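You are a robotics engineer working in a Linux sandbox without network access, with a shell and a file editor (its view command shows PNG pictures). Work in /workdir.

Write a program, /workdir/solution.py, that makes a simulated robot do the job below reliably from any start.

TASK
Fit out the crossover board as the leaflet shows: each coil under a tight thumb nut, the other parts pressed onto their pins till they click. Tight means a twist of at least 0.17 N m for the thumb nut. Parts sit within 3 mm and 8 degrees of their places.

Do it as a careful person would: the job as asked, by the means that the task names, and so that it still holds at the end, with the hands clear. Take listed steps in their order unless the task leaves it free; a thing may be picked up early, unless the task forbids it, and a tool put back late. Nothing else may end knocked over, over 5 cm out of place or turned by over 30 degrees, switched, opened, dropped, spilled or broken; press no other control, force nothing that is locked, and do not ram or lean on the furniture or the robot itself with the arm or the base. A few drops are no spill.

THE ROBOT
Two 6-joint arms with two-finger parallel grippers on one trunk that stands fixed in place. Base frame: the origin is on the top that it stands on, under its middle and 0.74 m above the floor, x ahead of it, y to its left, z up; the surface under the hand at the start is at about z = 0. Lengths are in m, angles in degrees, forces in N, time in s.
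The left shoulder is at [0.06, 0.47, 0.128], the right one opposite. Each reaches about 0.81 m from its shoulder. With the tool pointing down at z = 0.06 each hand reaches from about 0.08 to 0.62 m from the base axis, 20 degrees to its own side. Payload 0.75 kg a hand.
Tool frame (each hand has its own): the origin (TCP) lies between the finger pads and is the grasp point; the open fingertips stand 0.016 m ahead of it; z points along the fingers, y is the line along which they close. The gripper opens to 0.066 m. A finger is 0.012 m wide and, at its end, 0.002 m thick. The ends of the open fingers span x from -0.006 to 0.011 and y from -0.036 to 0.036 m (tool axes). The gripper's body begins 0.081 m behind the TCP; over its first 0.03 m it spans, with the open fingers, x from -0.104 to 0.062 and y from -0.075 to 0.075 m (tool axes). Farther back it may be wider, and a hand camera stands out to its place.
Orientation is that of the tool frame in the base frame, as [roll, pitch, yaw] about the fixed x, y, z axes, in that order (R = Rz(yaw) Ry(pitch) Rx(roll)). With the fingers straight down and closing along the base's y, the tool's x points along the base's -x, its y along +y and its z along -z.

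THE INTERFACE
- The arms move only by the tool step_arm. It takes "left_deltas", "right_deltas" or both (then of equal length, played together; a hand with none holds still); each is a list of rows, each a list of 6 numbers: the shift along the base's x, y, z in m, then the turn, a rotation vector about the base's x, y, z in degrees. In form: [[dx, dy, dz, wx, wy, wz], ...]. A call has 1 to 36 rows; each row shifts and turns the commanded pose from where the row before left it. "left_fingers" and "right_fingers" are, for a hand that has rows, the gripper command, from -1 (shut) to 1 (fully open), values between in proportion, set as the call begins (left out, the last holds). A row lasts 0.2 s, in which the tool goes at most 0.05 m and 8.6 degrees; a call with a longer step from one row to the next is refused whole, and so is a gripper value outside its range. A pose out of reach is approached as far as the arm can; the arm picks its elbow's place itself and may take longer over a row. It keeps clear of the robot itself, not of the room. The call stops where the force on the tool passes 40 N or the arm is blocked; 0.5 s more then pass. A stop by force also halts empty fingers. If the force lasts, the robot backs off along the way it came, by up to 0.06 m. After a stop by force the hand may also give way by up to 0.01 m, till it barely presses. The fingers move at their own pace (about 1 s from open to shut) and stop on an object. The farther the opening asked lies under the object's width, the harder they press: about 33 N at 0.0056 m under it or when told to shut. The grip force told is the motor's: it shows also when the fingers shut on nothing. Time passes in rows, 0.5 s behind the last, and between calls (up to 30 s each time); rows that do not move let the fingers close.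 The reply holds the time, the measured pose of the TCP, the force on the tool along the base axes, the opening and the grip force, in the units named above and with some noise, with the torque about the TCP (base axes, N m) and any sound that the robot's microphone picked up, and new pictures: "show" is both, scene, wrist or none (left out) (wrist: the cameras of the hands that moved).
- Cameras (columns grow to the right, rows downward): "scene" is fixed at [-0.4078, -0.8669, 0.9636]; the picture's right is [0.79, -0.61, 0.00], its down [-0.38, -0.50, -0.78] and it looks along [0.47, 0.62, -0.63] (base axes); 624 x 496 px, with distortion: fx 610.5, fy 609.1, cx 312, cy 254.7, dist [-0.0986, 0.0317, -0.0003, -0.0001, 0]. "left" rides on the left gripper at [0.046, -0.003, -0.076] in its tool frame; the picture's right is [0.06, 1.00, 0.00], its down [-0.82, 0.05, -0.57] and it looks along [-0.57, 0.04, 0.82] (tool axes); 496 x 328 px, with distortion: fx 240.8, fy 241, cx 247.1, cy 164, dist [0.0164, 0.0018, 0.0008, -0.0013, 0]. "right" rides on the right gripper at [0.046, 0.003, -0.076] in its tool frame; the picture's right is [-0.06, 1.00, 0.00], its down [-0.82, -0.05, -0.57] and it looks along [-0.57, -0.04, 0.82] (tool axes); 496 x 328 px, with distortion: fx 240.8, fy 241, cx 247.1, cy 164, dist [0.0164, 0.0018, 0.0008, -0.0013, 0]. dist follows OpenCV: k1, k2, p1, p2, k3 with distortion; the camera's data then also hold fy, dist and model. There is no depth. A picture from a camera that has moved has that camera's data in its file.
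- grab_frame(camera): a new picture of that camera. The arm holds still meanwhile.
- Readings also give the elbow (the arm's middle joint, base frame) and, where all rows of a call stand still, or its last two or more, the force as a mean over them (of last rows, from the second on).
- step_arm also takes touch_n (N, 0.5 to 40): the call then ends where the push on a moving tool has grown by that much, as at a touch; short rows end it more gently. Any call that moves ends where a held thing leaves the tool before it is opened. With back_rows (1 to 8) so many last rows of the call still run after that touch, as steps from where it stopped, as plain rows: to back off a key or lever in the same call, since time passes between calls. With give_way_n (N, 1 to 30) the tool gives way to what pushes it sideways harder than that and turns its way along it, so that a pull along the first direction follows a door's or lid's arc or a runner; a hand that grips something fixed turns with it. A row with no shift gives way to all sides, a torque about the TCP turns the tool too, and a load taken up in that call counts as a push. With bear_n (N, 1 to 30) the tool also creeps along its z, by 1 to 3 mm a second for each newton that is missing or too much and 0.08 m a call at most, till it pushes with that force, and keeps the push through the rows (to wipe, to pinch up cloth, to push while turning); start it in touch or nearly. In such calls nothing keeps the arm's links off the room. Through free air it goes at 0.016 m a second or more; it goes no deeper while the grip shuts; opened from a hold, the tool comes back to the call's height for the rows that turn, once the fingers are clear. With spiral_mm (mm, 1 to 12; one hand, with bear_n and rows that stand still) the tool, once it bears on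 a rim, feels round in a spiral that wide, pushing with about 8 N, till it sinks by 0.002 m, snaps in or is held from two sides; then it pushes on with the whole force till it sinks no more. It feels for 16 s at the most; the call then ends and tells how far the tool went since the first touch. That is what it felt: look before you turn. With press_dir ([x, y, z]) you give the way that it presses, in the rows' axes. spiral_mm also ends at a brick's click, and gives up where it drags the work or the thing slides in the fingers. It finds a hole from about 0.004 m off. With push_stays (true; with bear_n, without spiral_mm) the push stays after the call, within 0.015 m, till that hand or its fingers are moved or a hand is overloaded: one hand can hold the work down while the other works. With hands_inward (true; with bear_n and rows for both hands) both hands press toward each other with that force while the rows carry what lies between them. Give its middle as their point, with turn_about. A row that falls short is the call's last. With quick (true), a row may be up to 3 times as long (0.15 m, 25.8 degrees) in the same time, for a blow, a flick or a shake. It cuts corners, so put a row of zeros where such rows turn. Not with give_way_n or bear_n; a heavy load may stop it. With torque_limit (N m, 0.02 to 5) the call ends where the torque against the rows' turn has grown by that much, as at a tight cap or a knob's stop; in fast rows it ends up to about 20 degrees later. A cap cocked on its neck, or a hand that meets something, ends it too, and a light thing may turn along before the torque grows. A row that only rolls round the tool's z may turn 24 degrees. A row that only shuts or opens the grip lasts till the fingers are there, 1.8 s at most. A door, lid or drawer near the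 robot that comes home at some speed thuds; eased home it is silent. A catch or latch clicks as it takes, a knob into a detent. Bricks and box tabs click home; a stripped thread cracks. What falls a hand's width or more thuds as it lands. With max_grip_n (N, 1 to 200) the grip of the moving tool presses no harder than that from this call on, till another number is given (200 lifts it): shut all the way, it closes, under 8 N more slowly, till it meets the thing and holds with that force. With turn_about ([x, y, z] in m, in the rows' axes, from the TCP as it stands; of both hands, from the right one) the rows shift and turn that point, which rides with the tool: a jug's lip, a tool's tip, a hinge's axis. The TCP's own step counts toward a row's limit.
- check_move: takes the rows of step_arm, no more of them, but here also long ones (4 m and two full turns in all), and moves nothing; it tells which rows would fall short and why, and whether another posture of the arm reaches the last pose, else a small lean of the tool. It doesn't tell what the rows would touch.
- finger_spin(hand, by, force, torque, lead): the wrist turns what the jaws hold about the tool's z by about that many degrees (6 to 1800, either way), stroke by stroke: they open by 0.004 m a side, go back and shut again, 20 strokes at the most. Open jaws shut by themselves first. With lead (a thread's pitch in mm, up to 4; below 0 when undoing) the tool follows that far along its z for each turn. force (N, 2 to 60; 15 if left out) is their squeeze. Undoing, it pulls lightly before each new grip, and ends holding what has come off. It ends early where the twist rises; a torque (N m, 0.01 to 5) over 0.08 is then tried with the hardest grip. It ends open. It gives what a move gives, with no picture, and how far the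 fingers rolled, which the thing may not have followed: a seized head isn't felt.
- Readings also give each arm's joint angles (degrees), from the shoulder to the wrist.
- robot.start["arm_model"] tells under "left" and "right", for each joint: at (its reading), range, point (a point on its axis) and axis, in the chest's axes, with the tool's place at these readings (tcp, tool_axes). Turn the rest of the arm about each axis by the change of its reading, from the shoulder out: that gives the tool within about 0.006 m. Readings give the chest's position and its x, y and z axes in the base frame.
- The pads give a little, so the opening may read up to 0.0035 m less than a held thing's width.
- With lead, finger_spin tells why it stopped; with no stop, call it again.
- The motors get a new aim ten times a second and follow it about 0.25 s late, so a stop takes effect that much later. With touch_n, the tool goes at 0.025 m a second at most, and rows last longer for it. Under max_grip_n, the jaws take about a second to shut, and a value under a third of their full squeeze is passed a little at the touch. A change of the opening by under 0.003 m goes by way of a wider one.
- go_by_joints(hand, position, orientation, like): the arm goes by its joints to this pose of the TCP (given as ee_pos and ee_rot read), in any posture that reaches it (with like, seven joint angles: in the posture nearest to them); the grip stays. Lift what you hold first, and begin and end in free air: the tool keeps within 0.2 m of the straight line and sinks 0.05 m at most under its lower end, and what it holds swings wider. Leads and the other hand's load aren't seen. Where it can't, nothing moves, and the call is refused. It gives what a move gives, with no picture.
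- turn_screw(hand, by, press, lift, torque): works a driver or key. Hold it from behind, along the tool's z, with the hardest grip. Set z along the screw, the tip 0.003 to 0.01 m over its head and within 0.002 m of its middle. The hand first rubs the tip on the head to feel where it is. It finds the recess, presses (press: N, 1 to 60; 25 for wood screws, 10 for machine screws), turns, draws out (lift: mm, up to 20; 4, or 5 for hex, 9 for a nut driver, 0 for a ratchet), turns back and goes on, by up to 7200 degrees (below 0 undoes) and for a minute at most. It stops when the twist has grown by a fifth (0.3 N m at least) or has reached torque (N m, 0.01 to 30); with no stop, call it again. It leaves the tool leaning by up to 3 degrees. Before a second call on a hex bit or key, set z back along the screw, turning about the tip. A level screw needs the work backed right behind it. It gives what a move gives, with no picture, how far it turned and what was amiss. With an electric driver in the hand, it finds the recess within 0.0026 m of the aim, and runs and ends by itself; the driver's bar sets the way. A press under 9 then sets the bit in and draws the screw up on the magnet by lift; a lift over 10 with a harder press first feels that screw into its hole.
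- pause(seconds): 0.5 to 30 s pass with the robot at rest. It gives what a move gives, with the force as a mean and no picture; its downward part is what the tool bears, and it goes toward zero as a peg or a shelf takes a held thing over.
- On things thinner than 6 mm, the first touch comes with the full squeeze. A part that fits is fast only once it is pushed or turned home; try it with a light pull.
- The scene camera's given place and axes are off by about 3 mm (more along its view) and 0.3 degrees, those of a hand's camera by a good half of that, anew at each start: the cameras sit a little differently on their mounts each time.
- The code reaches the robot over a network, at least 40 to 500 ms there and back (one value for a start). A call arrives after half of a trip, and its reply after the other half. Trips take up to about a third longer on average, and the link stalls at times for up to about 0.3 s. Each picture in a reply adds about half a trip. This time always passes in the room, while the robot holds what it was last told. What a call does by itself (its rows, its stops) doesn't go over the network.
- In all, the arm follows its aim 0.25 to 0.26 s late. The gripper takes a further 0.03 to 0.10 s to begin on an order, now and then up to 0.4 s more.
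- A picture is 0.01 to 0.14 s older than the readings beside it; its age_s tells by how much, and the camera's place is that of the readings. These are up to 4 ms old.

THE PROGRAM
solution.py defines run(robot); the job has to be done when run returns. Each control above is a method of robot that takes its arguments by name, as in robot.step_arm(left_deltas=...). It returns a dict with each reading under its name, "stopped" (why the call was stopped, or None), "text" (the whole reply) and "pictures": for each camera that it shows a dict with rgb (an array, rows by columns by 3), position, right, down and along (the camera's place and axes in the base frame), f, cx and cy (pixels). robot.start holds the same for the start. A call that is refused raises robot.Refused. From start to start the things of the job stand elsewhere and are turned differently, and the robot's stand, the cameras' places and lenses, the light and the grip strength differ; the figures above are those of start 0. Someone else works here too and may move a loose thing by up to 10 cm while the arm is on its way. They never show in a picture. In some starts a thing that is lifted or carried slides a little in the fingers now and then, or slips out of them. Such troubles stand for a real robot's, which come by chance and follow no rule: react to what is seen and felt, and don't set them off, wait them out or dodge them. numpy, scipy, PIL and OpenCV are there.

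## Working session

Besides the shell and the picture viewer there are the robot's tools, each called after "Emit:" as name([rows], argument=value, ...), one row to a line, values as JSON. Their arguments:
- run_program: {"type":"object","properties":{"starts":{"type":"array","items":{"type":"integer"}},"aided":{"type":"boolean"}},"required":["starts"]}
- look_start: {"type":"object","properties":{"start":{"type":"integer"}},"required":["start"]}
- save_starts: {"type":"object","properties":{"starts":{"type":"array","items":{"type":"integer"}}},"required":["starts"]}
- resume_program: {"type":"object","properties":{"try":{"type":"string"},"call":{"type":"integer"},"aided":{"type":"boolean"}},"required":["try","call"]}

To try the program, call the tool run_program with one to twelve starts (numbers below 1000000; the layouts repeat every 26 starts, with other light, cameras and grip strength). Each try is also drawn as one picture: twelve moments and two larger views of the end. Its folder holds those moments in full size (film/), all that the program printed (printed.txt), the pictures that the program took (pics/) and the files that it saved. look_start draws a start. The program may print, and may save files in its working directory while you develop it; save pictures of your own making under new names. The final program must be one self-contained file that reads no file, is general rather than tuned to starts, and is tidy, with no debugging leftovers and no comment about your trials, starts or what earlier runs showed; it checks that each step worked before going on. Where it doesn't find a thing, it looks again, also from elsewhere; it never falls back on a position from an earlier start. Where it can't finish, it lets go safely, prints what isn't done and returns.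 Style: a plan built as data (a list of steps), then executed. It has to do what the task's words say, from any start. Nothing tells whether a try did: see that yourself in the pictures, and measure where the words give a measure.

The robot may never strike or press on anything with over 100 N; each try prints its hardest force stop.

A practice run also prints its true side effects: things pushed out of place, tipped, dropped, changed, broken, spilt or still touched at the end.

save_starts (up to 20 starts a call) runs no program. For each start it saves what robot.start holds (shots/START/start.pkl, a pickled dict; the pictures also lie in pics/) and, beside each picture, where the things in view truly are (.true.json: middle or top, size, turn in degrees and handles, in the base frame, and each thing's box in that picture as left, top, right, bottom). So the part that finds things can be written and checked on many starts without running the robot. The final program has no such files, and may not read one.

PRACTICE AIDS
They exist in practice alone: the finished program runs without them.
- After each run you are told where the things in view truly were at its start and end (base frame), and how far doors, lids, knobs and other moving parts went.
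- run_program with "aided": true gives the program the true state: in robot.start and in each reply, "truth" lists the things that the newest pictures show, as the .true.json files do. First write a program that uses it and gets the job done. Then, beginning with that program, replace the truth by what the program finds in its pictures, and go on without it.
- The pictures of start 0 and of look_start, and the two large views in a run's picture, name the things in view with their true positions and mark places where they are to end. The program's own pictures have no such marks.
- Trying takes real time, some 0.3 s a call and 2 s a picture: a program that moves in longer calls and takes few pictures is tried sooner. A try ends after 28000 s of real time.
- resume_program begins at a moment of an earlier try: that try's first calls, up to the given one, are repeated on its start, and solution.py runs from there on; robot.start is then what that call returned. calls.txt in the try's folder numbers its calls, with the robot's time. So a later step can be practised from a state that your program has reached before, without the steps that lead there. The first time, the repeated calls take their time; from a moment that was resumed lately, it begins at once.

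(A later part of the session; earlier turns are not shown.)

Emit:
run_program(starts=[8,9,10,11,12,13,14,17,18,19,24,25], aided=true)

```text
start 8: the program ran to its end; ended at 173 s after 69 calls; force stops 0; side effects: none; picture: runs/022_start8/film.png
truly, at the start (base frame, m): large coil middle [0.241, 0.255, 0.014], turned -107.0 degrees; medium coil middle [0.468, 0.433, 0.011], turned -123.0 degrees; small coil middle [0.539, 0.359, 0.008], turned 143.0 degrees; thumb nut middle [0.241, 0.391, 0.007], turned -67.0 degrees; thumb nut middle [0.468, 0.184, 0.007], turned -45.0 degrees; blue capacitor middle [0.151, -0.009, 0.024], turned 161.0 degrees; black capacitor middle [0.087, -0.124, 0.018], turned 5.0 degrees; yellow capacitor middle [0.156, -0.293, 0.014], turned 68.0 degrees; red capacitor middle [0.297, -0.185, 0.012], turned 124.0 degrees; tweeter fuse middle [0.487, -0.404, 0.012], turned 173.0 degrees; cement resistor middle [0.358, -0.286, 0.017], turned 80.0 degrees; cement resistor middle [0.461, -0.082, 0.017], turned -172.0 degrees; terminal strip middle [0.255, -0.398, 0.01], turned -97.0 degrees; terminal strip middle [0.469, -0.147, 0.01], turned 171.0 degrees; leaflet middle [0.629, 0.083, 0.133], turned -90.0 degrees
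truly, at the end (base frame, m): large coil middle [0.241, 0.255, 0.014], turned -107.0 degrees; medium coil middle [0.468, 0.433, 0.011], turned -123.0 degrees; small coil middle [0.539, 0.359, 0.008], turned 143.0 degrees; thumb nut middle [0.241, 0.391, 0.007], turned -67.0 degrees; thumb nut middle [0.468, 0.184, 0.007], turned -45.0 degrees; blue capacitor middle [0.151, -0.009, 0.024], turned 161.0 degrees; black capacitor middle [0.087, -0.124, 0.018], turned 5.0 degrees; yellow capacitor middle [0.156, -0.293, 0.014], turned 68.0 degrees; red capacitor middle [0.297, -0.185, 0.012], turned 124.0 degrees; tweeter fuse middle [0.487, -0.404, 0.012], turned 173.0 degrees; cement resistor middle [0.358, -0.286, 0.017], turned 80.0 degrees; cement resistor middle [0.461, -0.082, 0.017], turned -172.0 degrees; terminal strip middle [0.255, -0.398, 0.01], turned -97.0 degrees; terminal strip middle [0.469, -0.147, 0.01], turned 171.0 degrees; leaflet middle [0.629, 0.083, 0.133], turned -90.0 degrees
elf,*a,**k)
           ~^^^^^^^^^^^^^
  File "solution.py", line 1355, in fetch
    shift = self.inspect(grasp.arm, part, grasp.tool(part.frame))
  File "solution.py", line 1599, in g
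    try: r=f(self,*a,**k)
           ~^^^^^^^^^^^^^
  File "solution.py", line 1330, in inspect
    finds = [find(views)]
             ~~~~^^^^^^^
TypeError: find_at() missing 1 required positional argument: 'turns'

start 9: the program ran to its end; ended at 176 s after 69 calls; force stops 0; side effects: none; picture: runs/022_start9/film.png
truly, at the start (base frame, m): large coil middle [0.131, 0.177, 0.014], turned -43.0 degrees; medium coil middle [0.141, 0.074, 0.011], turned -84.0 degrees; small coil middle [0.262, 0.352, 0.008], turned -29.0 degrees; thumb nut middle [0.403, 0.417, 0.007], turned 123.0 degrees; thumb nut middle [0.275, 0.262, 0.007], turned 142.0 degrees; thumb nut middle [0.364, 0.496, 0.007], turned 76.0 degrees; blue capacitor middle [0.51, -0.272, 0.024], turned 162.0 degrees; black capacitor middle [0.277, -0.402, 0.018], turned 109.0 degrees; yellow capacitor middle [0.292, -0.324, 0.014], turned 121.0 degrees; red capacitor middle [0.415, -0.385, 0.012], turned 123.0 degrees; tweeter fuse middle [0.337, -0.237, 0.012], turned 30.0 degrees; cement resistor middle [0.162, -0.067, 0.017], turned -169.0 degrees; cement resistor middle [0.321, -0.429, 0.017], turned 5.0 degrees; terminal strip middle [0.121, -0.258, 0.01], turned 30.0 degrees; terminal strip middle [0.246, -0.231, 0.01], turned 128.0 degrees; leaflet middle [0.622, 0.038, 0.133], turned -88.0 degrees
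truly, at the end (base frame, m): large coil middle [0.131, 0.177, 0.014], turned -43.0 degrees; medium coil middle [0.141, 0.074, 0.011], turned -84.0 degrees; thumb nut middle [0.403, 0.417, 0.007], turned 123.0 degrees; thumb nut middle [0.275, 0.262, 0.007], turned 142.0 degrees; thumb nut middle [0.364, 0.496, 0.007], turned 76.0 degrees; blue capacitor middle [0.51, -0.272, 0.024], turned 162.0 degrees; black capacitor middle [0.277, -0.402, 0.018], turned 109.0 degrees; yellow capacitor middle [0.292, -0.324, 0.014], turned 121.0 degrees; red capacitor middle [0.415, -0.385, 0.012], turned 123.0 degrees; tweeter fuse middle [0.337, -0.237, 0.012], turned 30.0 degrees; cement resistor middle [0.162, -0.067, 0.017], turned -169.0 degrees; cement resistor middle [0.321, -0.429, 0.017], turned 5.0 degrees; terminal strip middle [0.121, -0.258, 0.01], turned 30.0 degrees; terminal strip middle [0.246, -0.231, 0.01], turned 128.0 degrees
elf,*a,**k)
           ~^^^^^^^^^^^^^
  File "solution.py", line 1355, in fetch
    shift = self.inspect(grasp.arm, part, grasp.tool(part.frame))
  File "solution.py", line 1599, in g
    try: r=f(self,*a,**k)
           ~^^^^^^^^^^^^^
  File "solution.py", line 1330, in inspect
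    finds = [find(views)]
             ~~~~^^^^^^^
TypeError: find_at() missing 1 required positional argument: 'turns'

start 10: the program ran to its end; ended at 168 s after 69 calls; force stops 0; side effects: none; picture: runs/022_start10/film.png
truly, at the start (base frame, m): large coil middle [0.152, 0.237, 0.014], turned -151.0 degrees; medium coil middle [0.184, 0.36, 0.011], turned 140.0 degrees; small coil middle [0.411, 0.288, 0.008], turned -26.0 degrees; thumb nut middle [0.159, -0.008, 0.007], turned -95.0 degrees; thumb nut middle [0.355, 0.482, 0.007], turned 20.0 degrees; thumb nut middle [0.366, 0.419, 0.007], turned -1.0 degrees; blue capacitor middle [0.141, -0.058, 0.024], turned -12.0 degrees; black capacitor middle [0.608, -0.344, 0.018], turned 48.0 degrees; yellow capacitor middle [0.287, -0.232, 0.014], turned -116.0 degrees; red capacitor middle [0.343, -0.356, 0.012], turned 70.0 degrees; tweeter fuse middle [0.467, -0.22, 0.012], turned 150.0 degrees; cement resistor middle [0.284, -0.287, 0.017], turned 93.0 degrees; cement resistor middle [0.373, -0.195, 0.017], turned 101.0 degrees; terminal strip middle [0.195, -0.449, 0.01], turned -80.0 degrees; terminal strip middle [0.151, -0.172, 0.01], turned 134.0 degrees; leaflet middle [0.61, 0.021, 0.133], turned -89.0 degrees
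truly, at the end (base frame, m): large coil middle [0.152, 0.237, 0.014], turned -151.0 degrees; medium coil middle [0.184, 0.36, 0.011], turned 140.0 degrees; small coil middle [0.411, 0.288, 0.008], turned -26.0 degrees; thumb nut middle [0.159, -0.008, 0.007], turned -95.0 degrees; thumb nut middle [0.366, 0.419, 0.007], turned -1.0 degrees; blue capacitor middle [0.141, -0.058, 0.024], turned -12.0 degrees; black capacitor middle [0.608, -0.344, 0.018], turned 48.0 degrees; yellow capacitor middle [0.287, -0.232, 0.014], turned -116.0 degrees; red capacitor middle [0.343, -0.356, 0.012], turned 70.0 degrees; tweeter fuse middle [0.467, -0.22, 0.012], turned 150.0 degrees; cement resistor middle [0.284, -0.287, 0.017], turned 93.0 degrees; cement resistor middle [0.373, -0.195, 0.017], turned 101.0 degrees; terminal strip middle [0.195, -0.449, 0.01], turned -80.0 degrees; terminal strip middle [0.151, -0.172, 0.01], turned 134.0 degrees
elf,*a,**k)
           ~^^^^^^^^^^^^^
  File "solution.py", line 1355, in fetch
    shift = self.inspect(grasp.arm, part, grasp.tool(part.frame))
  File "solution.py", line 1599, in g
    try: r=f(self,*a,**k)
           ~^^^^^^^^^^^^^
  File "solution.py", line 1330, in inspect
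    finds = [find(views)]
             ~~~~^^^^^^^
TypeError: find_at() missing 1 required positional argument: 'turns'

start 11: the program ran to its end; ended at 182 s after 69 calls; force stops 0; side effects: none; picture: runs/022_start11/film.png
truly, at the start (base frame, m): large coil middle [0.42, 0.091, 0.014], turned -165.0 degrees; medium coil middle [0.102, -0.002, 0.011], turned -44.0 degrees; small coil middle [0.053, 0.332, 0.008], turned 23.0 degrees; thumb nut middle [0.377, 0.208, 0.007], turned 179.0 degrees; thumb nut middle [0.355, 0.127, 0.007], turned -101.0 degrees; thumb nut middle [0.374, 0.276, 0.007], turned 132.0 degrees; blue capacitor middle [0.318, -0.303, 0.024], turned 54.0 degrees; black capacitor middle [0.254, -0.388, 0.018], turned -142.0 degrees; yellow capacitor middle [0.307, -0.374, 0.014], turned -66.0 degrees; red capacitor middle [0.136, -0.199, 0.012], turned 162.0 degrees; tweeter fuse middle [0.45, -0.322, 0.012], turned -1.0 degrees; cement resistor middle [0.194, -0.42, 0.017], turned 83.0 degrees; cement resistor middle [0.202, -0.31, 0.017], turned 119.0 degrees; terminal strip middle [0.152, -0.26, 0.01], turned -127.0 degrees; terminal strip middle [0.216, -0.49, 0.01], turned -49.0 degrees; leaflet middle [0.578, -0.067, 0.133], turned -91.0 degrees
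truly, at the end (base frame, m): large coil middle [0.42, 0.091, 0.014], turned -165.0 degrees; medium coil middle [0.102, -0.002, 0.011], turned -44.0 degrees; small coil middle [0.053, 0.332, 0.008], turned 23.0 degrees; thumb nut middle [0.374, 0.276, 0.007], turned 132.0 degrees; blue capacitor middle [0.318, -0.303, 0.024], turned 54.0 degrees; black capacitor middle [0.254, -0.388, 0.018], turned -142.0 degrees; yellow capacitor middle [0.307, -0.374, 0.014], turned -66.0 degrees; red capacitor middle [0.136, -0.199, 0.012], turned 162.0 degrees; tweeter fuse middle [0.45, -0.322, 0.012], turned -1.0 degrees; cement resistor middle [0.194, -0.42, 0.017], turned 83.0 degrees; cement resistor middle [0.202, -0.31, 0.017], turned 119.0 degrees; terminal strip middle [0.152, -0.26, 0.01], turned -127.0 degrees; terminal strip middle [0.216, -0.49, 0.01], turned -49.0 degrees; leaflet middle [0.578, -0.067, 0.133], turned -91.0 degrees
elf,*a,**k)
           ~^^^^^^^^^^^^^
  File "solution.py", line 1355, in fetch
    shift = self.inspect(grasp.arm, part, grasp.tool(part.frame))
  File "solution.py", line 1599, in g
    try: r=f(self,*a,**k)
           ~^^^^^^^^^^^^^
  File "solution.py", line 1330, in inspect
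    finds = [find(views)]
             ~~~~^^^^^^^
TypeError: find_at() missing 1 required positional argument: 'turns'

start 12: the program ran to its end; ended at 170 s after 68 calls; force stops 0; side effects: none; picture: runs/022_start12/film.png
truly, at the start (base frame, m): large coil middle [0.312, 0.386, 0.014], turned 132.0 degrees; medium coil middle [0.322, 0.308, 0.011], turned 180.0 degrees; small coil middle [0.446, 0.476, 0.008], turned 103.0 degrees; thumb nut middle [0.131, 0.22, 0.007], turned -171.0 degrees; thumb nut middle [0.111, 0.004, 0.007], turned -121.0 degrees; thumb nut middle [0.456, 0.344, 0.007], turned -139.0 degrees; blue capacitor middle [0.318, -0.247, 0.024], turned -20.0 degrees; black capacitor middle [0.479, -0.275, 0.018], turned -97.0 degrees; yellow capacitor middle [0.051, -0.247, 0.014], turned -139.0 degrees; red capacitor middle [0.407, -0.011, 0.012], turned 129.0 degrees; tweeter fuse middle [0.439, -0.241, 0.012], turned -51.0 degrees; cement resistor middle [0.333, -0.195, 0.017], turned -93.0 degrees; cement resistor middle [0.151, -0.337, 0.017], turned -108.0 degrees; terminal strip middle [0.403, -0.291, 0.01], turned 29.0 degrees; terminal strip middle [0.229, -0.248, 0.01], turned -123.0 degrees; leaflet middle [0.569, 0.05, 0.133], turned -90.0 degrees
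truly, at the end (base frame, m): large coil middle [0.312, 0.386, 0.014], turned 132.0 degrees; medium coil middle [0.322, 0.308, 0.011], turned 180.0 degrees; small coil middle [0.446, 0.476, 0.008], turned 103.0 degrees; thumb nut middle [0.131, 0.22, 0.007], turned -171.0 degrees; thumb nut middle [0.111, 0.004, 0.007], turned -121.0 degrees; thumb nut middle [0.456, 0.344, 0.007], turned -139.0 degrees; blue capacitor middle [0.318, -0.247, 0.024], turned -20.0 degrees; black capacitor middle [0.479, -0.275, 0.018], turned -97.0 degrees; yellow capacitor middle [0.051, -0.247, 0.014], turned -139.0 degrees; red capacitor middle [0.407, -0.011, 0.012], turned 129.0 degrees; tweeter fuse middle [0.439, -0.241, 0.012], turned -51.0 degrees; cement resistor middle [0.333, -0.195, 0.017], turned -93.0 degrees; cement resistor middle [0.151, -0.337, 0.017], turned -108.0 degrees; terminal strip middle [0.403, -0.291, 0.01], turned 29.0 degrees; terminal strip middle [0.229, -0.248, 0.01], turned -123.0 degrees; leaflet middle [0.569, 0.05, 0.133], turned -90.0 degrees
elf,*a,**k)
           ~^^^^^^^^^^^^^
  File "solution.py", line 1355, in fetch
    shift = self.inspect(grasp.arm, part, grasp.tool(part.frame))
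  File "solution.py", line 1599, in g
    try: r=f(self,*a,**k)
           ~^^^^^^^^^^^^^
  File "solution.py", line 1330, in inspect
    finds = [find(views)]
             ~~~~^^^^^^^
TypeError: find_at() missing 1 required positional argument: 'turns'

start 13: the program ran to its end; ended at 174 s after 70 calls; force stops 0; side effects: none; picture: runs/022_start13/film.png
truly, at the start (base frame, m): large coil middle [0.464, -0.06, 0.014], turned 49.0 degrees; medium coil middle [0.446, 0.126, 0.011], turned 23.0 degrees; small coil middle [0.232, 0.449, 0.008], turned -53.0 degrees; thumb nut middle [0.101, 0.147, 0.007], turned -48.0 degrees; thumb nut middle [0.436, 0.341, 0.007], turned 105.0 degrees; thumb nut middle [0.454, 0.275, 0.007], turned -27.0 degrees; blue capacitor middle [0.37, -0.34, 0.024], turned -31.0 degrees; black capacitor middle [0.52, -0.258, 0.018], turned -72.0 degrees; yellow capacitor middle [0.36, -0.262, 0.014], turned 155.0 degrees; red capacitor middle [0.156, -0.261, 0.012], turned -111.0 degrees; tweeter fuse middle [0.128, -0.044, 0.012], turned -58.0 degrees; cement resistor middle [0.471, -0.14, 0.017], turned 74.0 degrees; cement resistor middle [0.466, -0.21, 0.017], turned 20.0 degrees; terminal strip middle [0.427, -0.403, 0.01], turned 10.0 degrees; terminal strip middle [0.221, -0.416, 0.01], turned 167.0 degrees; leaflet middle [0.615, -0.014, 0.133], turned -90.0 degrees
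truly, at the end (base frame, m): large coil middle [0.464, -0.06, 0.014], turned 49.0 degrees; medium coil middle [0.446, 0.126, 0.011], turned 23.0 degrees; small coil middle [0.232, 0.449, 0.008], turned -53.0 degrees; thumb nut middle [0.101, 0.147, 0.007], turned -48.0 degrees; thumb nut middle [0.436, 0.341, 0.007], turned 105.0 degrees; thumb nut middle [0.454, 0.275, 0.007], turned -27.0 degrees; blue capacitor middle [0.37, -0.34, 0.024], turned -31.0 degrees; yellow capacitor middle [0.36, -0.262, 0.014], turned 155.0 degrees; red capacitor middle [0.156, -0.261, 0.012], turned -111.0 degrees; tweeter fuse middle [0.128, -0.044, 0.012], turned -58.0 degrees; cement resistor middle [0.471, -0.14, 0.017], turned 74.0 degrees; cement resistor middle [0.466, -0.21, 0.017], turned 20.0 degrees; terminal strip middle [0.221, -0.416, 0.01], turned 167.0 degrees; leaflet middle [0.615, -0.014, 0.133], turned -90.0 degrees; screw block middle [0.24, 0.815, 0.009], turned -90.0 degrees
elf,*a,**k)
           ~^^^^^^^^^^^^^
  File "solution.py", line 1355, in fetch
    shift = self.inspect(grasp.arm, part, grasp.tool(part.frame))
  File "solution.py", line 1599, in g
    try: r=f(self,*a,**k)
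           ~^^^^^^^^^^^^^
  File "solution.py", line 1330, in inspect
    finds = [find(views)]
             ~~~~^^^^^^^
TypeError: find_at() missing 1 required positional argument: 'turns'

start 14: the program ran to its end; ended at 190 s after 69 calls; force stops 0; side effects: none; picture: runs/022_start14/film.png
truly, at the start (base frame, m): large coil middle [0.105, 0.03, 0.014], turned 174.0 degrees; medium coil middle [0.4, 0.289, 0.011], turned -66.0 degrees; small coil middle [0.175, 0.194, 0.008], turned 112.0 degrees; thumb nut middle [0.282, 0.226, 0.007], turned 117.0 degrees; thumb nut middle [0.319, 0.285, 0.007], turned -97.0 degrees; thumb nut middle [0.399, 0.351, 0.007], turned -51.0 degrees; blue capacitor middle [0.137, -0.095, 0.024], turned -179.0 degrees; black capacitor middle [0.428, -0.44, 0.018], turned 26.0 degrees; yellow capacitor middle [0.39, -0.331, 0.014], turned 15.0 degrees; red capacitor middle [0.145, -0.187, 0.012], turned -85.0 degrees; tweeter fuse middle [0.225, -0.292, 0.012], turned -157.0 degrees; cement resistor middle [0.293, -0.452, 0.017], turned -106.0 degrees; cement resistor middle [0.355, -0.259, 0.017], turned 136.0 degrees; terminal strip middle [0.424, -0.247, 0.01], turned -38.0 degrees; terminal strip middle [0.442, -0.192, 0.01], turned -81.0 degrees; leaflet middle [0.589, 0.039, 0.133], turned -86.0 degrees
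truly, at the end (base frame, m): large coil middle [0.105, 0.03, 0.014], turned 174.0 degrees; medium coil middle [0.4, 0.289, 0.011], turned -66.0 degrees; small coil middle [0.175, 0.194, 0.008], turned 112.0 degrees; thumb nut middle [0.282, 0.226, 0.007], turned 117.0 degrees; thumb nut middle [0.319, 0.285, 0.007], turned -97.0 degrees; thumb nut middle [0.399, 0.351, 0.007], turned -51.0 degrees; blue capacitor middle [0.137, -0.095, 0.024], turned -179.0 degrees; black capacitor middle [0.428, -0.44, 0.018], turned 26.0 degrees; yellow capacitor middle [0.39, -0.331, 0.014], turned 15.0 degrees; red capacitor middle [0.145, -0.187, 0.012], turned -85.0 degrees; tweeter fuse middle [0.225, -0.292, 0.012], turned -157.0 degrees; cement resistor middle [0.293, -0.452, 0.017], turned -106.0 degrees; cement resistor middle [0.355, -0.259, 0.017], turned 136.0 degrees; terminal strip middle [0.424, -0.247, 0.01], turned -38.0 degrees; terminal strip middle [0.442, -0.192, 0.01], turned -81.0 degrees
elf,*a,**k)
           ~^^^^^^^^^^^^^
  File "solution.py", line 1355, in fetch
    shift = self.inspect(grasp.arm, part, grasp.tool(part.frame))
  File "solution.py", line 1599, in g
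    try: r=f(self,*a,**k)
           ~^^^^^^^^^^^^^
  File "solution.py", line 1330, in inspect
    finds = [find(views)]
             ~~~~^^^^^^^
TypeError: find_at() missing 1 required positional argument: 'turns'

start 17: the program ran to its end; ended at 183 s after 68 calls; force stops 0; side effects: none; picture: runs/022_start17/film.png
truly, at the start (base frame, m): large coil middle [0.452, 0.325, 0.014], turned 106.0 degrees; medium coil middle [0.457, 0.227, 0.011], turned -2.0 degrees; small coil middle [0.48, 0.447, 0.008], turned -84.0 degrees; thumb nut middle [0.471, -0.005, 0.007], turned -46.0 degrees; thumb nut middle [0.289, 0.359, 0.007], turned -123.0 degrees; thumb nut middle [0.207, 0.142, 0.007], turned -32.0 degrees; blue capacitor middle [0.14, -0.122, 0.024], turned 8.0 degrees; black capacitor middle [0.47, -0.07, 0.018], turned 122.0 degrees; yellow capacitor middle [0.406, -0.151, 0.014], turned -150.0 degrees; red capacitor middle [0.088, -0.169, 0.012], turned -58.0 degrees; tweeter fuse middle [0.205, -0.414, 0.012], turned 167.0 degrees; cement resistor middle [0.324, -0.403, 0.017], turned 46.0 degrees; cement resistor middle [0.267, -0.201, 0.017], turned -41.0 degrees; terminal strip middle [0.267, -0.271, 0.01], turned -70.0 degrees; terminal strip middle [0.471, -0.241, 0.01], turned -160.0 degrees; leaflet middle [0.62, -0.012, 0.133], turned -88.0 degrees
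truly, at the end (base frame, m): large coil middle [0.452, 0.325, 0.014], turned 106.0 degrees; medium coil middle [0.457, 0.227, 0.011], turned -2.0 degrees; small coil middle [0.48, 0.447, 0.008], turned -84.0 degrees; thumb nut middle [0.471, -0.005, 0.007], turned -46.0 degrees; thumb nut middle [0.207, 0.142, 0.007], turned -32.0 degrees; blue capacitor middle [0.14, -0.122, 0.024], turned 8.0 degrees; black capacitor middle [0.47, -0.07, 0.018], turned 122.0 degrees; yellow capacitor middle [0.406, -0.151, 0.014], turned -150.0 degrees; red capacitor middle [0.088, -0.169, 0.012], turned -58.0 degrees; tweeter fuse middle [0.205, -0.414, 0.012], turned 167.0 degrees; cement resistor middle [0.324, -0.403, 0.017], turned 46.0 degrees; cement resistor middle [0.267, -0.201, 0.017], turned -41.0 degrees; terminal strip middle [0.267, -0.271, 0.01], turned -70.0 degrees; terminal strip middle [0.471, -0.241, 0.01], turned -160.0 degrees; leaflet middle [0.62, -0.012, 0.133], turned -88.0 degrees
elf,*a,**k)
           ~^^^^^^^^^^^^^
  File "solution.py", line 1355, in fetch
    shift = self.inspect(grasp.arm, part, grasp.tool(part.frame))
  File "solution.py", line 1599, in g
    try: r=f(self,*a,**k)
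           ~^^^^^^^^^^^^^
  File "solution.py", line 1330, in inspect
    finds = [find(views)]
             ~~~~^^^^^^^
TypeError: find_at() missing 1 required positional argument: 'turns'

start 18: the program ran to its end; ended at 179 s after 69 calls; force stops 0; side effects: none; picture: runs/022_start18/film.png
truly, at the start (base frame, m): large coil middle [0.323, 0.204, 0.014], turned 159.0 degrees; medium coil middle [0.409, 0.173, 0.011], turned 120.0 degrees; small coil middle [0.422, 0.242, 0.008], turned -75.0 degrees; thumb nut middle [0.435, 0.047, 0.007], turned -115.0 degrees; thumb nut middle [0.403, -0.086, 0.007], turned -92.0 degrees; thumb nut middle [0.399, 0.301, 0.007], turned 67.0 degrees; blue capacitor middle [0.05, -0.09, 0.024], turned -1.0 degrees; black capacitor middle [0.218, -0.372, 0.018], turned 133.0 degrees; yellow capacitor middle [0.139, -0.138, 0.014], turned -82.0 degrees; red capacitor middle [0.116, -0.019, 0.012], turned 19.0 degrees; tweeter fuse middle [0.137, -0.205, 0.012], turned 94.0 degrees; cement resistor middle [0.237, -0.293, 0.017], turned 149.0 degrees; cement resistor middle [0.438, -0.164, 0.017], turned -128.0 degrees; terminal strip middle [0.462, -0.311, 0.01], turned -111.0 degrees; terminal strip middle [0.401, -0.251, 0.01], turned 65.0 degrees; leaflet middle [0.57, -0.035, 0.133], turned -90.0 degrees
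truly, at the end (base frame, m): large coil middle [0.323, 0.204, 0.014], turned 159.0 degrees; medium coil middle [0.409, 0.173, 0.011], turned 120.0 degrees; small coil middle [0.422, 0.242, 0.008], turned -75.0 degrees; thumb nut middle [0.435, 0.047, 0.007], turned -115.0 degrees; thumb nut middle [0.403, -0.086, 0.007], turned -92.0 degrees; thumb nut middle [0.399, 0.301, 0.007], turned 67.0 degrees; blue capacitor middle [0.05, -0.09, 0.024], turned -1.0 degrees; black capacitor middle [0.218, -0.372, 0.018], turned 133.0 degrees; yellow capacitor middle [0.139, -0.138, 0.014], turned -82.0 degrees; red capacitor middle [0.116, -0.019, 0.012], turned 19.0 degrees; tweeter fuse middle [0.137, -0.205, 0.012], turned 94.0 degrees; cement resistor middle [0.237, -0.293, 0.017], turned 149.0 degrees; cement resistor middle [0.438, -0.164, 0.017], turned -128.0 degrees; terminal strip middle [0.462, -0.311, 0.01], turned -111.0 degrees; terminal strip middle [0.401, -0.251, 0.01], turned 65.0 degrees; leaflet middle [0.57, -0.035, 0.133], turned -90.0 degrees
elf,*a,**k)
           ~^^^^^^^^^^^^^
  File "solution.py", line 1355, in fetch
    shift = self.inspect(grasp.arm, part, grasp.tool(part.frame))
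  File "solution.py", line 1599, in g
    try: r=f(self,*a,**k)
           ~^^^^^^^^^^^^^
  File "solution.py", line 1330, in inspect
    finds = [find(views)]
             ~~~~^^^^^^^
TypeError: find_at() missing 1 required positional argument: 'turns'

start 19: the program ran to its end; ended at 162 s after 68 calls; force stops 0; side effects: none; picture: runs/022_start19/film.png
truly, at the start (base frame, m): large coil middle [0.085, 0.261, 0.014], turned 170.0 degrees; medium coil middle [0.359, 0.352, 0.011], turned 61.0 degrees; small coil middle [0.416, 0.279, 0.008], turned 152.0 degrees; thumb nut middle [0.156, 0.163, 0.007], turned 39.0 degrees; thumb nut middle [0.225, 0.401, 0.007], turned -73.0 degrees; thumb nut middle [0.275, 0.47, 0.007], turned 110.0 degrees; blue capacitor middle [0.238, -0.202, 0.024], turned -163.0 degrees; black capacitor middle [0.243, -0.293, 0.018], turned -79.0 degrees; yellow capacitor middle [0.417, -0.129, 0.014], turned -144.0 degrees; red capacitor middle [0.12, -0.051, 0.012], turned -91.0 degrees; tweeter fuse middle [0.365, -0.226, 0.012], turned -178.0 degrees; cement resistor middle [-0.006, -0.074, 0.017], turned 2.0 degrees; cement resistor middle [0.07, -0.312, 0.017], turned 87.0 degrees; terminal strip middle [0.303, -0.171, 0.01], turned 27.0 degrees; terminal strip middle [0.167, -0.367, 0.01], turned 99.0 degrees; leaflet middle [0.568, -0.008, 0.133], turned -91.0 degrees
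truly, at the end (base frame, m): large coil middle [0.085, 0.261, 0.014], turned 170.0 degrees; medium coil middle [0.359, 0.352, 0.011], turned 61.0 degrees; small coil middle [0.416, 0.279, 0.008], turned 152.0 degrees; thumb nut middle [0.156, 0.163, 0.007], turned 39.0 degrees; thumb nut middle [0.225, 0.401, 0.007], turned -73.0 degrees; thumb nut middle [0.275, 0.47, 0.007], turned 110.0 degrees; blue capacitor middle [0.238, -0.202, 0.024], turned -163.0 degrees; black capacitor middle [0.243, -0.293, 0.018], turned -79.0 degrees; yellow capacitor middle [0.417, -0.129, 0.014], turned -144.0 degrees; red capacitor middle [0.12, -0.051, 0.012], turned -91.0 degrees; tweeter fuse middle [0.365, -0.226, 0.012], turned -178.0 degrees; cement resistor middle [-0.006, -0.074, 0.017], turned 2.0 degrees; cement resistor middle [0.07, -0.312, 0.017], turned 87.0 degrees; terminal strip middle [0.303, -0.171, 0.01], turned 27.0 degrees
elf,*a,**k)
           ~^^^^^^^^^^^^^
  File "solution.py", line 1355, in fetch
    shift = self.inspect(grasp.arm, part, grasp.tool(part.frame))
  File "solution.py", line 1599, in g
    try: r=f(self,*a,**k)
           ~^^^^^^^^^^^^^
  File "solution.py", line 1330, in inspect
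    finds = [find(views)]
             ~~~~^^^^^^^
TypeError: find_at() missing 1 required positional argument: 'turns'

start 24: the program ran to its end; ended at 193 s after 69 calls; force stops 0; side effects: none; picture: runs/022_start24/film.png
truly, at the start (base frame, m): large coil middle [0.243, 0.378, 0.014], turned 137.0 degrees; medium coil middle [0.359, 0.313, 0.011], turned 100.0 degrees; small coil middle [0.16, 0.004, 0.008], turned -79.0 degrees; thumb nut middle [0.472, 0.412, 0.007], turned 102.0 degrees; thumb nut middle [0.455, 0.228, 0.007], turned -173.0 degrees; thumb nut middle [0.242, 0.495, 0.007], turned 138.0 degrees; blue capacitor middle [0.088, -0.213, 0.024], turned 74.0 degrees; black capacitor middle [0.094, -0.085, 0.018], turned 156.0 degrees; yellow capacitor middle [0.173, -0.122, 0.014], turned 157.0 degrees; red capacitor middle [0.291, -0.35, 0.012], turned 47.0 degrees; tweeter fuse middle [0.27, -0.21, 0.012], turned 119.0 degrees; cement resistor middle [0.235, -0.234, 0.017], turned -78.0 degrees; terminal strip middle [0.354, -0.513, 0.01], turned -7.0 degrees; terminal strip middle [0.454, -0.057, 0.01], turned -79.0 degrees; leaflet middle [0.612, -0.104, 0.133], turned -93.0 degrees
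truly, at the end (base frame, m): large coil middle [0.243, 0.378, 0.014], turned 137.0 degrees; medium coil middle [0.359, 0.313, 0.011], turned 100.0 degrees; thumb nut middle [0.472, 0.412, 0.007], turned 102.0 degrees; thumb nut middle [0.455, 0.228, 0.007], turned -173.0 degrees; thumb nut middle [0.242, 0.495, 0.007], turned 138.0 degrees; blue capacitor middle [0.088, -0.213, 0.024], turned 74.0 degrees; yellow capacitor middle [0.173, -0.122, 0.014], turned 157.0 degrees; red capacitor middle [0.291, -0.35, 0.012], turned 47.0 degrees; tweeter fuse middle [0.27, -0.21, 0.012], turned 119.0 degrees; cement resistor middle [0.235, -0.234, 0.017], turned -78.0 degrees; cement resistor middle [0.096, -0.329, 0.017], turned -175.0 degrees; terminal strip middle [0.354, -0.513, 0.01], turned -7.0 degrees; leaflet middle [0.612, -0.104, 0.133], turned -93.0 degrees; screw block middle [0.24, 0.815, 0.009], turned -90.0 degrees
elf,*a,**k)
           ~^^^^^^^^^^^^^
  File "solution.py", line 1355, in fetch
    shift = self.inspect(grasp.arm, part, grasp.tool(part.frame))
  File "solution.py", line 1599, in g
    try: r=f(self,*a,**k)
           ~^^^^^^^^^^^^^
  File "solution.py", line 1330, in inspect
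    finds = [find(views)]
             ~~~~^^^^^^^
TypeError: find_at() missing 1 required positional argument: 'turns'

start 25: the program ran to its end; ended at 166 s after 68 calls; force stops 0; side effects: none; picture: runs/022_start25/film.png
truly, at the start (base frame, m): large coil middle [0.285, 0.397, 0.014], turned 20.0 degrees; medium coil middle [0.097, 0.037, 0.011], turned 68.0 degrees; small coil middle [0.101, 0.236, 0.008], turned -153.0 degrees; thumb nut middle [0.42, 0.069, 0.007], turned 151.0 degrees; thumb nut middle [0.132, 0.134, 0.007], turned 141.0 degrees; thumb nut middle [0.465, 0.446, 0.007], turned -130.0 degrees; blue capacitor middle [0.309, -0.32, 0.024], turned -58.0 degrees; black capacitor middle [0.227, -0.287, 0.018], turned 120.0 degrees; yellow capacitor middle [0.067, -0.251, 0.014], turned 131.0 degrees; red capacitor middle [0.195, -0.162, 0.012], turned 111.0 degrees; tweeter fuse middle [0.298, -0.182, 0.012], turned -3.0 degrees; cement resistor middle [0.143, -0.152, 0.017], turned -128.0 degrees; cement resistor middle [0.207, -0.123, 0.017], turned 8.0 degrees; terminal strip middle [0.426, -0.077, 0.01], turned 122.0 degrees; terminal strip middle [0.425, -0.242, 0.01], turned 32.0 degrees; leaflet middle [0.569, 0.055, 0.133], turned -89.0 degrees
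truly, at the end (base frame, m): large coil middle [0.285, 0.397, 0.014], turned 20.0 degrees; medium coil middle [0.097, 0.037, 0.011], turned 68.0 degrees; small coil middle [0.101, 0.236, 0.008], turned -153.0 degrees; thumb nut middle [0.42, 0.069, 0.007], turned 151.0 degrees; thumb nut middle [0.132, 0.134, 0.007], turned 141.0 degrees; thumb nut middle [0.465, 0.446, 0.007], turned -130.0 degrees; blue capacitor middle [0.309, -0.32, 0.024], turned -58.0 degrees; black capacitor middle [0.227, -0.287, 0.018], turned 120.0 degrees; yellow capacitor middle [0.067, -0.251, 0.014], turned 131.0 degrees; red capacitor middle [0.195, -0.162, 0.012], turned 111.0 degrees; tweeter fuse middle [0.298, -0.182, 0.012], turned -3.0 degrees; cement resistor middle [0.143, -0.152, 0.017], turned -128.0 degrees; cement resistor middle [0.207, -0.123, 0.017], turned 8.0 degrees; terminal strip middle [0.426, -0.077, 0.01], turned 122.0 degrees; terminal strip middle [0.425, -0.242, 0.01], turned 32.0 degrees; leaflet middle [0.569, 0.055, 0.133], turned -89.0 degrees
elf,*a,**k)
           ~^^^^^^^^^^^^^
  File "solution.py", line 1355, in fetch
    shift = self.inspect(grasp.arm, part, grasp.tool(part.frame))
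  File "solution.py", line 1599, in g
    try: r=f(self,*a,**k)
           ~^^^^^^^^^^^^^
  File "solution.py", line 1330, in inspect
    finds = [find(views)]
             ~~~~^^^^^^^
TypeError: find_at() missing 1 required positional argument: 'turns'
```

```bash
cd /workdir; cat dev/trace.py; cat dev/build.sh; wc -l src/*.py
```

```text
# ---- development tracer (not part of the final program)
import sys,pickle,time,traceback,functools
np.set_printoptions(suppress=True,linewidth=200,precision=1)
_LOG=[]; _ST=dict(depth=0,clock=0,job=None,calls=0,truth={})
def _p(*a): print('%6.1f'%_ST['clock'],' '*_ST['depth'],*a,file=_ST['f'],flush=True)
def _fr(f): return f'{f[:3,3]*1000} yaw {yaw_of(f)/DEG:.1f} tilt {np.degrees(f[:2,2])}'
def _d(x):
    if isinstance(x,np.ndarray) and x.shape==(3,): return str(x*1000)
    if isinstance(x,Arm): return x.side
    if isinstance(x,Part): return f'{x.name}@{_fr(x.frame)}'
    if isinstance(x,Grasp): return f'G({x.arm.side} w{x.width*1000:.0f} c{x.cost:.1f})'
    if isinstance(x,np.ndarray) and x.shape==(4,4): return _fr(x)
    if isinstance(x,(tuple,list)): return '('+', '.join(map(_d,x[:6]))+')'
    if isinstance(x,(float,np.floating)): return f'{x:.4f}'
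    if isinstance(x,(View,dict,Shape)): return '.'
    return str(x)
def _wrap(cls,name,pre=True):
    f=getattr(cls,name)
    @functools.wraps(f)
    def g(self,*a,**k):
        if pre: _p('>',name,*map(_d,a))
        _ST['depth']+=1
        try: r=f(self,*a,**k)
        except Setback as e: _ST['depth']-=1; _p('!',name,e); raise
        _ST['depth']-=1
        if r is not None: _p('<',name,_d(r))
        return r
    setattr(cls,name,g)
_step=Arm.step
def _tstep(self,rows,opening=None,**o):
    r=_step(self,rows,opening,**o); _ST['clock']=r['clock']; _ST['calls']+=1; t=self.tool(); s=self.side
    ex=[l for l in r['text'].split('\n') if not l.startswith(('left_','right_','chest','clock','left joints','right joints','stopped in','stops so far'))]
    _p(f"{_ST['calls']}.",s[0],len(rows),{k:v for k,v in o.items() if k!='press_dir'} or '','' if opening is None else f'o{opening*1000:.0f}',t[:3,3]*1000,'t',np.degrees(t[:2,2]),'h%.1f'%(heading_of(t)/DEG),'F',*r[s+'_contact_force'],'Tz',r[s+'_wrist_torque'][2],'w%.1f'%(self.opening()*1000),r[s+'_grip_force'],(r['stopped'] or '').replace('stopped in ','')[:75],ex or '')
    _LOG.append(dict(tag='step',side=s,rows=np.array(rows),opening=opening,o=o,r={k:v for k,v in r.items() if k not in('pictures',)},tool=t,goal=_ST.get('goal'),offsets=self.offsets,aim=self.aim))
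    return r
Arm.step=_tstep
_rt=Arm.rows_through
def _trt(self,path,pace): _ST['goal']=path[-1]; return _rt(self,path,pace)
Arm.rows_through=_trt
_settle=Arm.settle
def _tsettle(self,goal,**k):
    e0=difference(goal,self.tool()); n=_ST['calls']; _ST['depth']+=2; _settle(self,goal,**k); _ST['depth']-=2
    sc=[1000]*3+[57.3]*3; _p('settle',e0*sc,'->',difference(goal,self.tool())*sc,_ST['calls']-n)
Arm.settle=_tsettle
_look=Arm.look
def _tlook(self):
    v=_look(self); _ST['calls']+=1; n=sum(e['tag']=='view' for e in _LOG); _p(f"{_ST['calls']}.",'look',n)
    _LOG.append(dict(tag='view',side=self.side,call=_ST['calls'],png=cv2.imencode('.png',v.rgb.astype(np.uint8))[1],told=v.told,opening=v.opening,camera=v.camera,tool=v.tool,mount=self.mount,
        held=None if self.load is None else self.held.copy(),load=self.load and self.load.name,by=[f.name for f in traceback.extract_stack()[-9:-1] if f.name!='g'],parts=[(p.name,p.frame.copy(),p.place) for p in _ST['job'].bench.parts],truth=_ST.get('last')))
    return v
Arm.look=_tlook
_find_at=find_at
def find_at(shape,views,spot,turns,*a,**k):
    r=_find_at(shape,views,spot,turns,*a,**k)
    if len(views)<=2 and r[1] is not None and sys._getframe(1).f_code.co_name not in('identify','<listcomp>','<genexpr>','find_fallen'): _p('find_at %.2f'%r[0],_fr(r[1]),'moved',(r[1][:3,3]-spot)*1000)
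    return r
_fit_print=fit_print
def fit_print(view,*a,**k):
    r=_fit_print(view,*a,**k); _p('print',r[1],difference(r[0],view.camera)*([1000]*3+[57.3]*3)); return r
_find_fallen=find_fallen
def find_fallen(kind,views,spot):
    r=_find_fallen(kind,views,spot); _p('find_fallen',len(views),'None' if r is None else f'{_fr(r)} tumbles {tumbles(r)}')
    name=next(n for n,k in KINDS.items() if k is kind)
    for t in _ST.get('last') or []:
        if t['name']==name and norm(np.array(t['centre'][:2])-spot[:2])<0.05: _p('  TRUTH',t['centre'],t['yaw'],t.get('tilt'))
    return r
_moves=Planner.moves
def _tmoves(self,parts,place):
    t=time.process_time()
    for k,m in enumerate(_moves(self,parts,place)):
        if k<3: _p('move',m.grasp.arm.side,'cost %.1f'%m.cost,'lean %.0f'%(lean_of(m.grasp.tool(m.part.frame))/DEG),'w%.0f'%(m.grasp.width*1000),'last' if m.is_last else 'relay '+_fr(m.goal),'cpu %.1f'%(time.process_time()-t))
        yield m
Planner.moves=_tmoves
for _n,_f in list(vars(Job).items()):
    if callable(_f) and not isinstance(_f,staticmethod) and _n not in _QUIET and not _n.startswith('_'): _wrap(Job,_n)
_init=Job.__init__
def _tinit(self,robot): _init(self,robot); _ST['job']=self
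Job.__init__=_tinit
_ident=Bench.identify
def _tident(self,*a,**k):
    n=len(self.parts); r=_ident(self,*a,**k)
    for p in self.parts[n:]: _p('found',_d(p))
    return r
Bench.identify=_tident
_run=run
def run(robot):
    _ST['f']=open('out.txt','w'); t0=time.process_time()
    class P:
        def __getattr__(s,k): return getattr(robot,k)
        def grab_frame(s,camera):
            r=robot.grab_frame(camera=camera); _ST['last']=r.get('truth')
            if camera=='scene': _ST['calls']+=1
            return r
    try: _run(P())
    except Exception: _p(traceback.format_exc()); print(traceback.format_exc()[-400:])
    finally:
        j=_ST['job']; _p('cpu',time.process_time()-t0)
        _LOG.append(dict(tag='end',B=j.bench.board,leaflet=j.bench.leaflet,offsets=[a.offsets for a in j.arms],mounts=[a.mount for a in j.arms],start={k:v for k,v in robot.start.items() if k!='truth'}))
        pickle.dump(_LOG,open('log.pkl','wb'))
#!/bin/bash
# build.sh final | dev [extra.py]
cd /workdir
if [ "$1" = final ]; then cat src/[a-z]_*.py > solution.py; else
 (cat src/[a-z]_*.py; echo; [ -n "$2" ] && cat $2; echo "_QUIET={'travel','look_from','is_free','look_round','loose_parts','identify','route','make_way','can_reach','home'}"; cat dev/trace.py) > solution.py; fi
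python3 -m py_compile solution.py && wc -l solution.py
  240 src/a_base.py
  101 src/b_board.py
  217 src/c_arm.py
  164 src/d_shape.py
  191 src/e_find.py
  103 src/f_bench.py
  142 src/g_plan.py
  414 src/h_job.py
 1572 total
```

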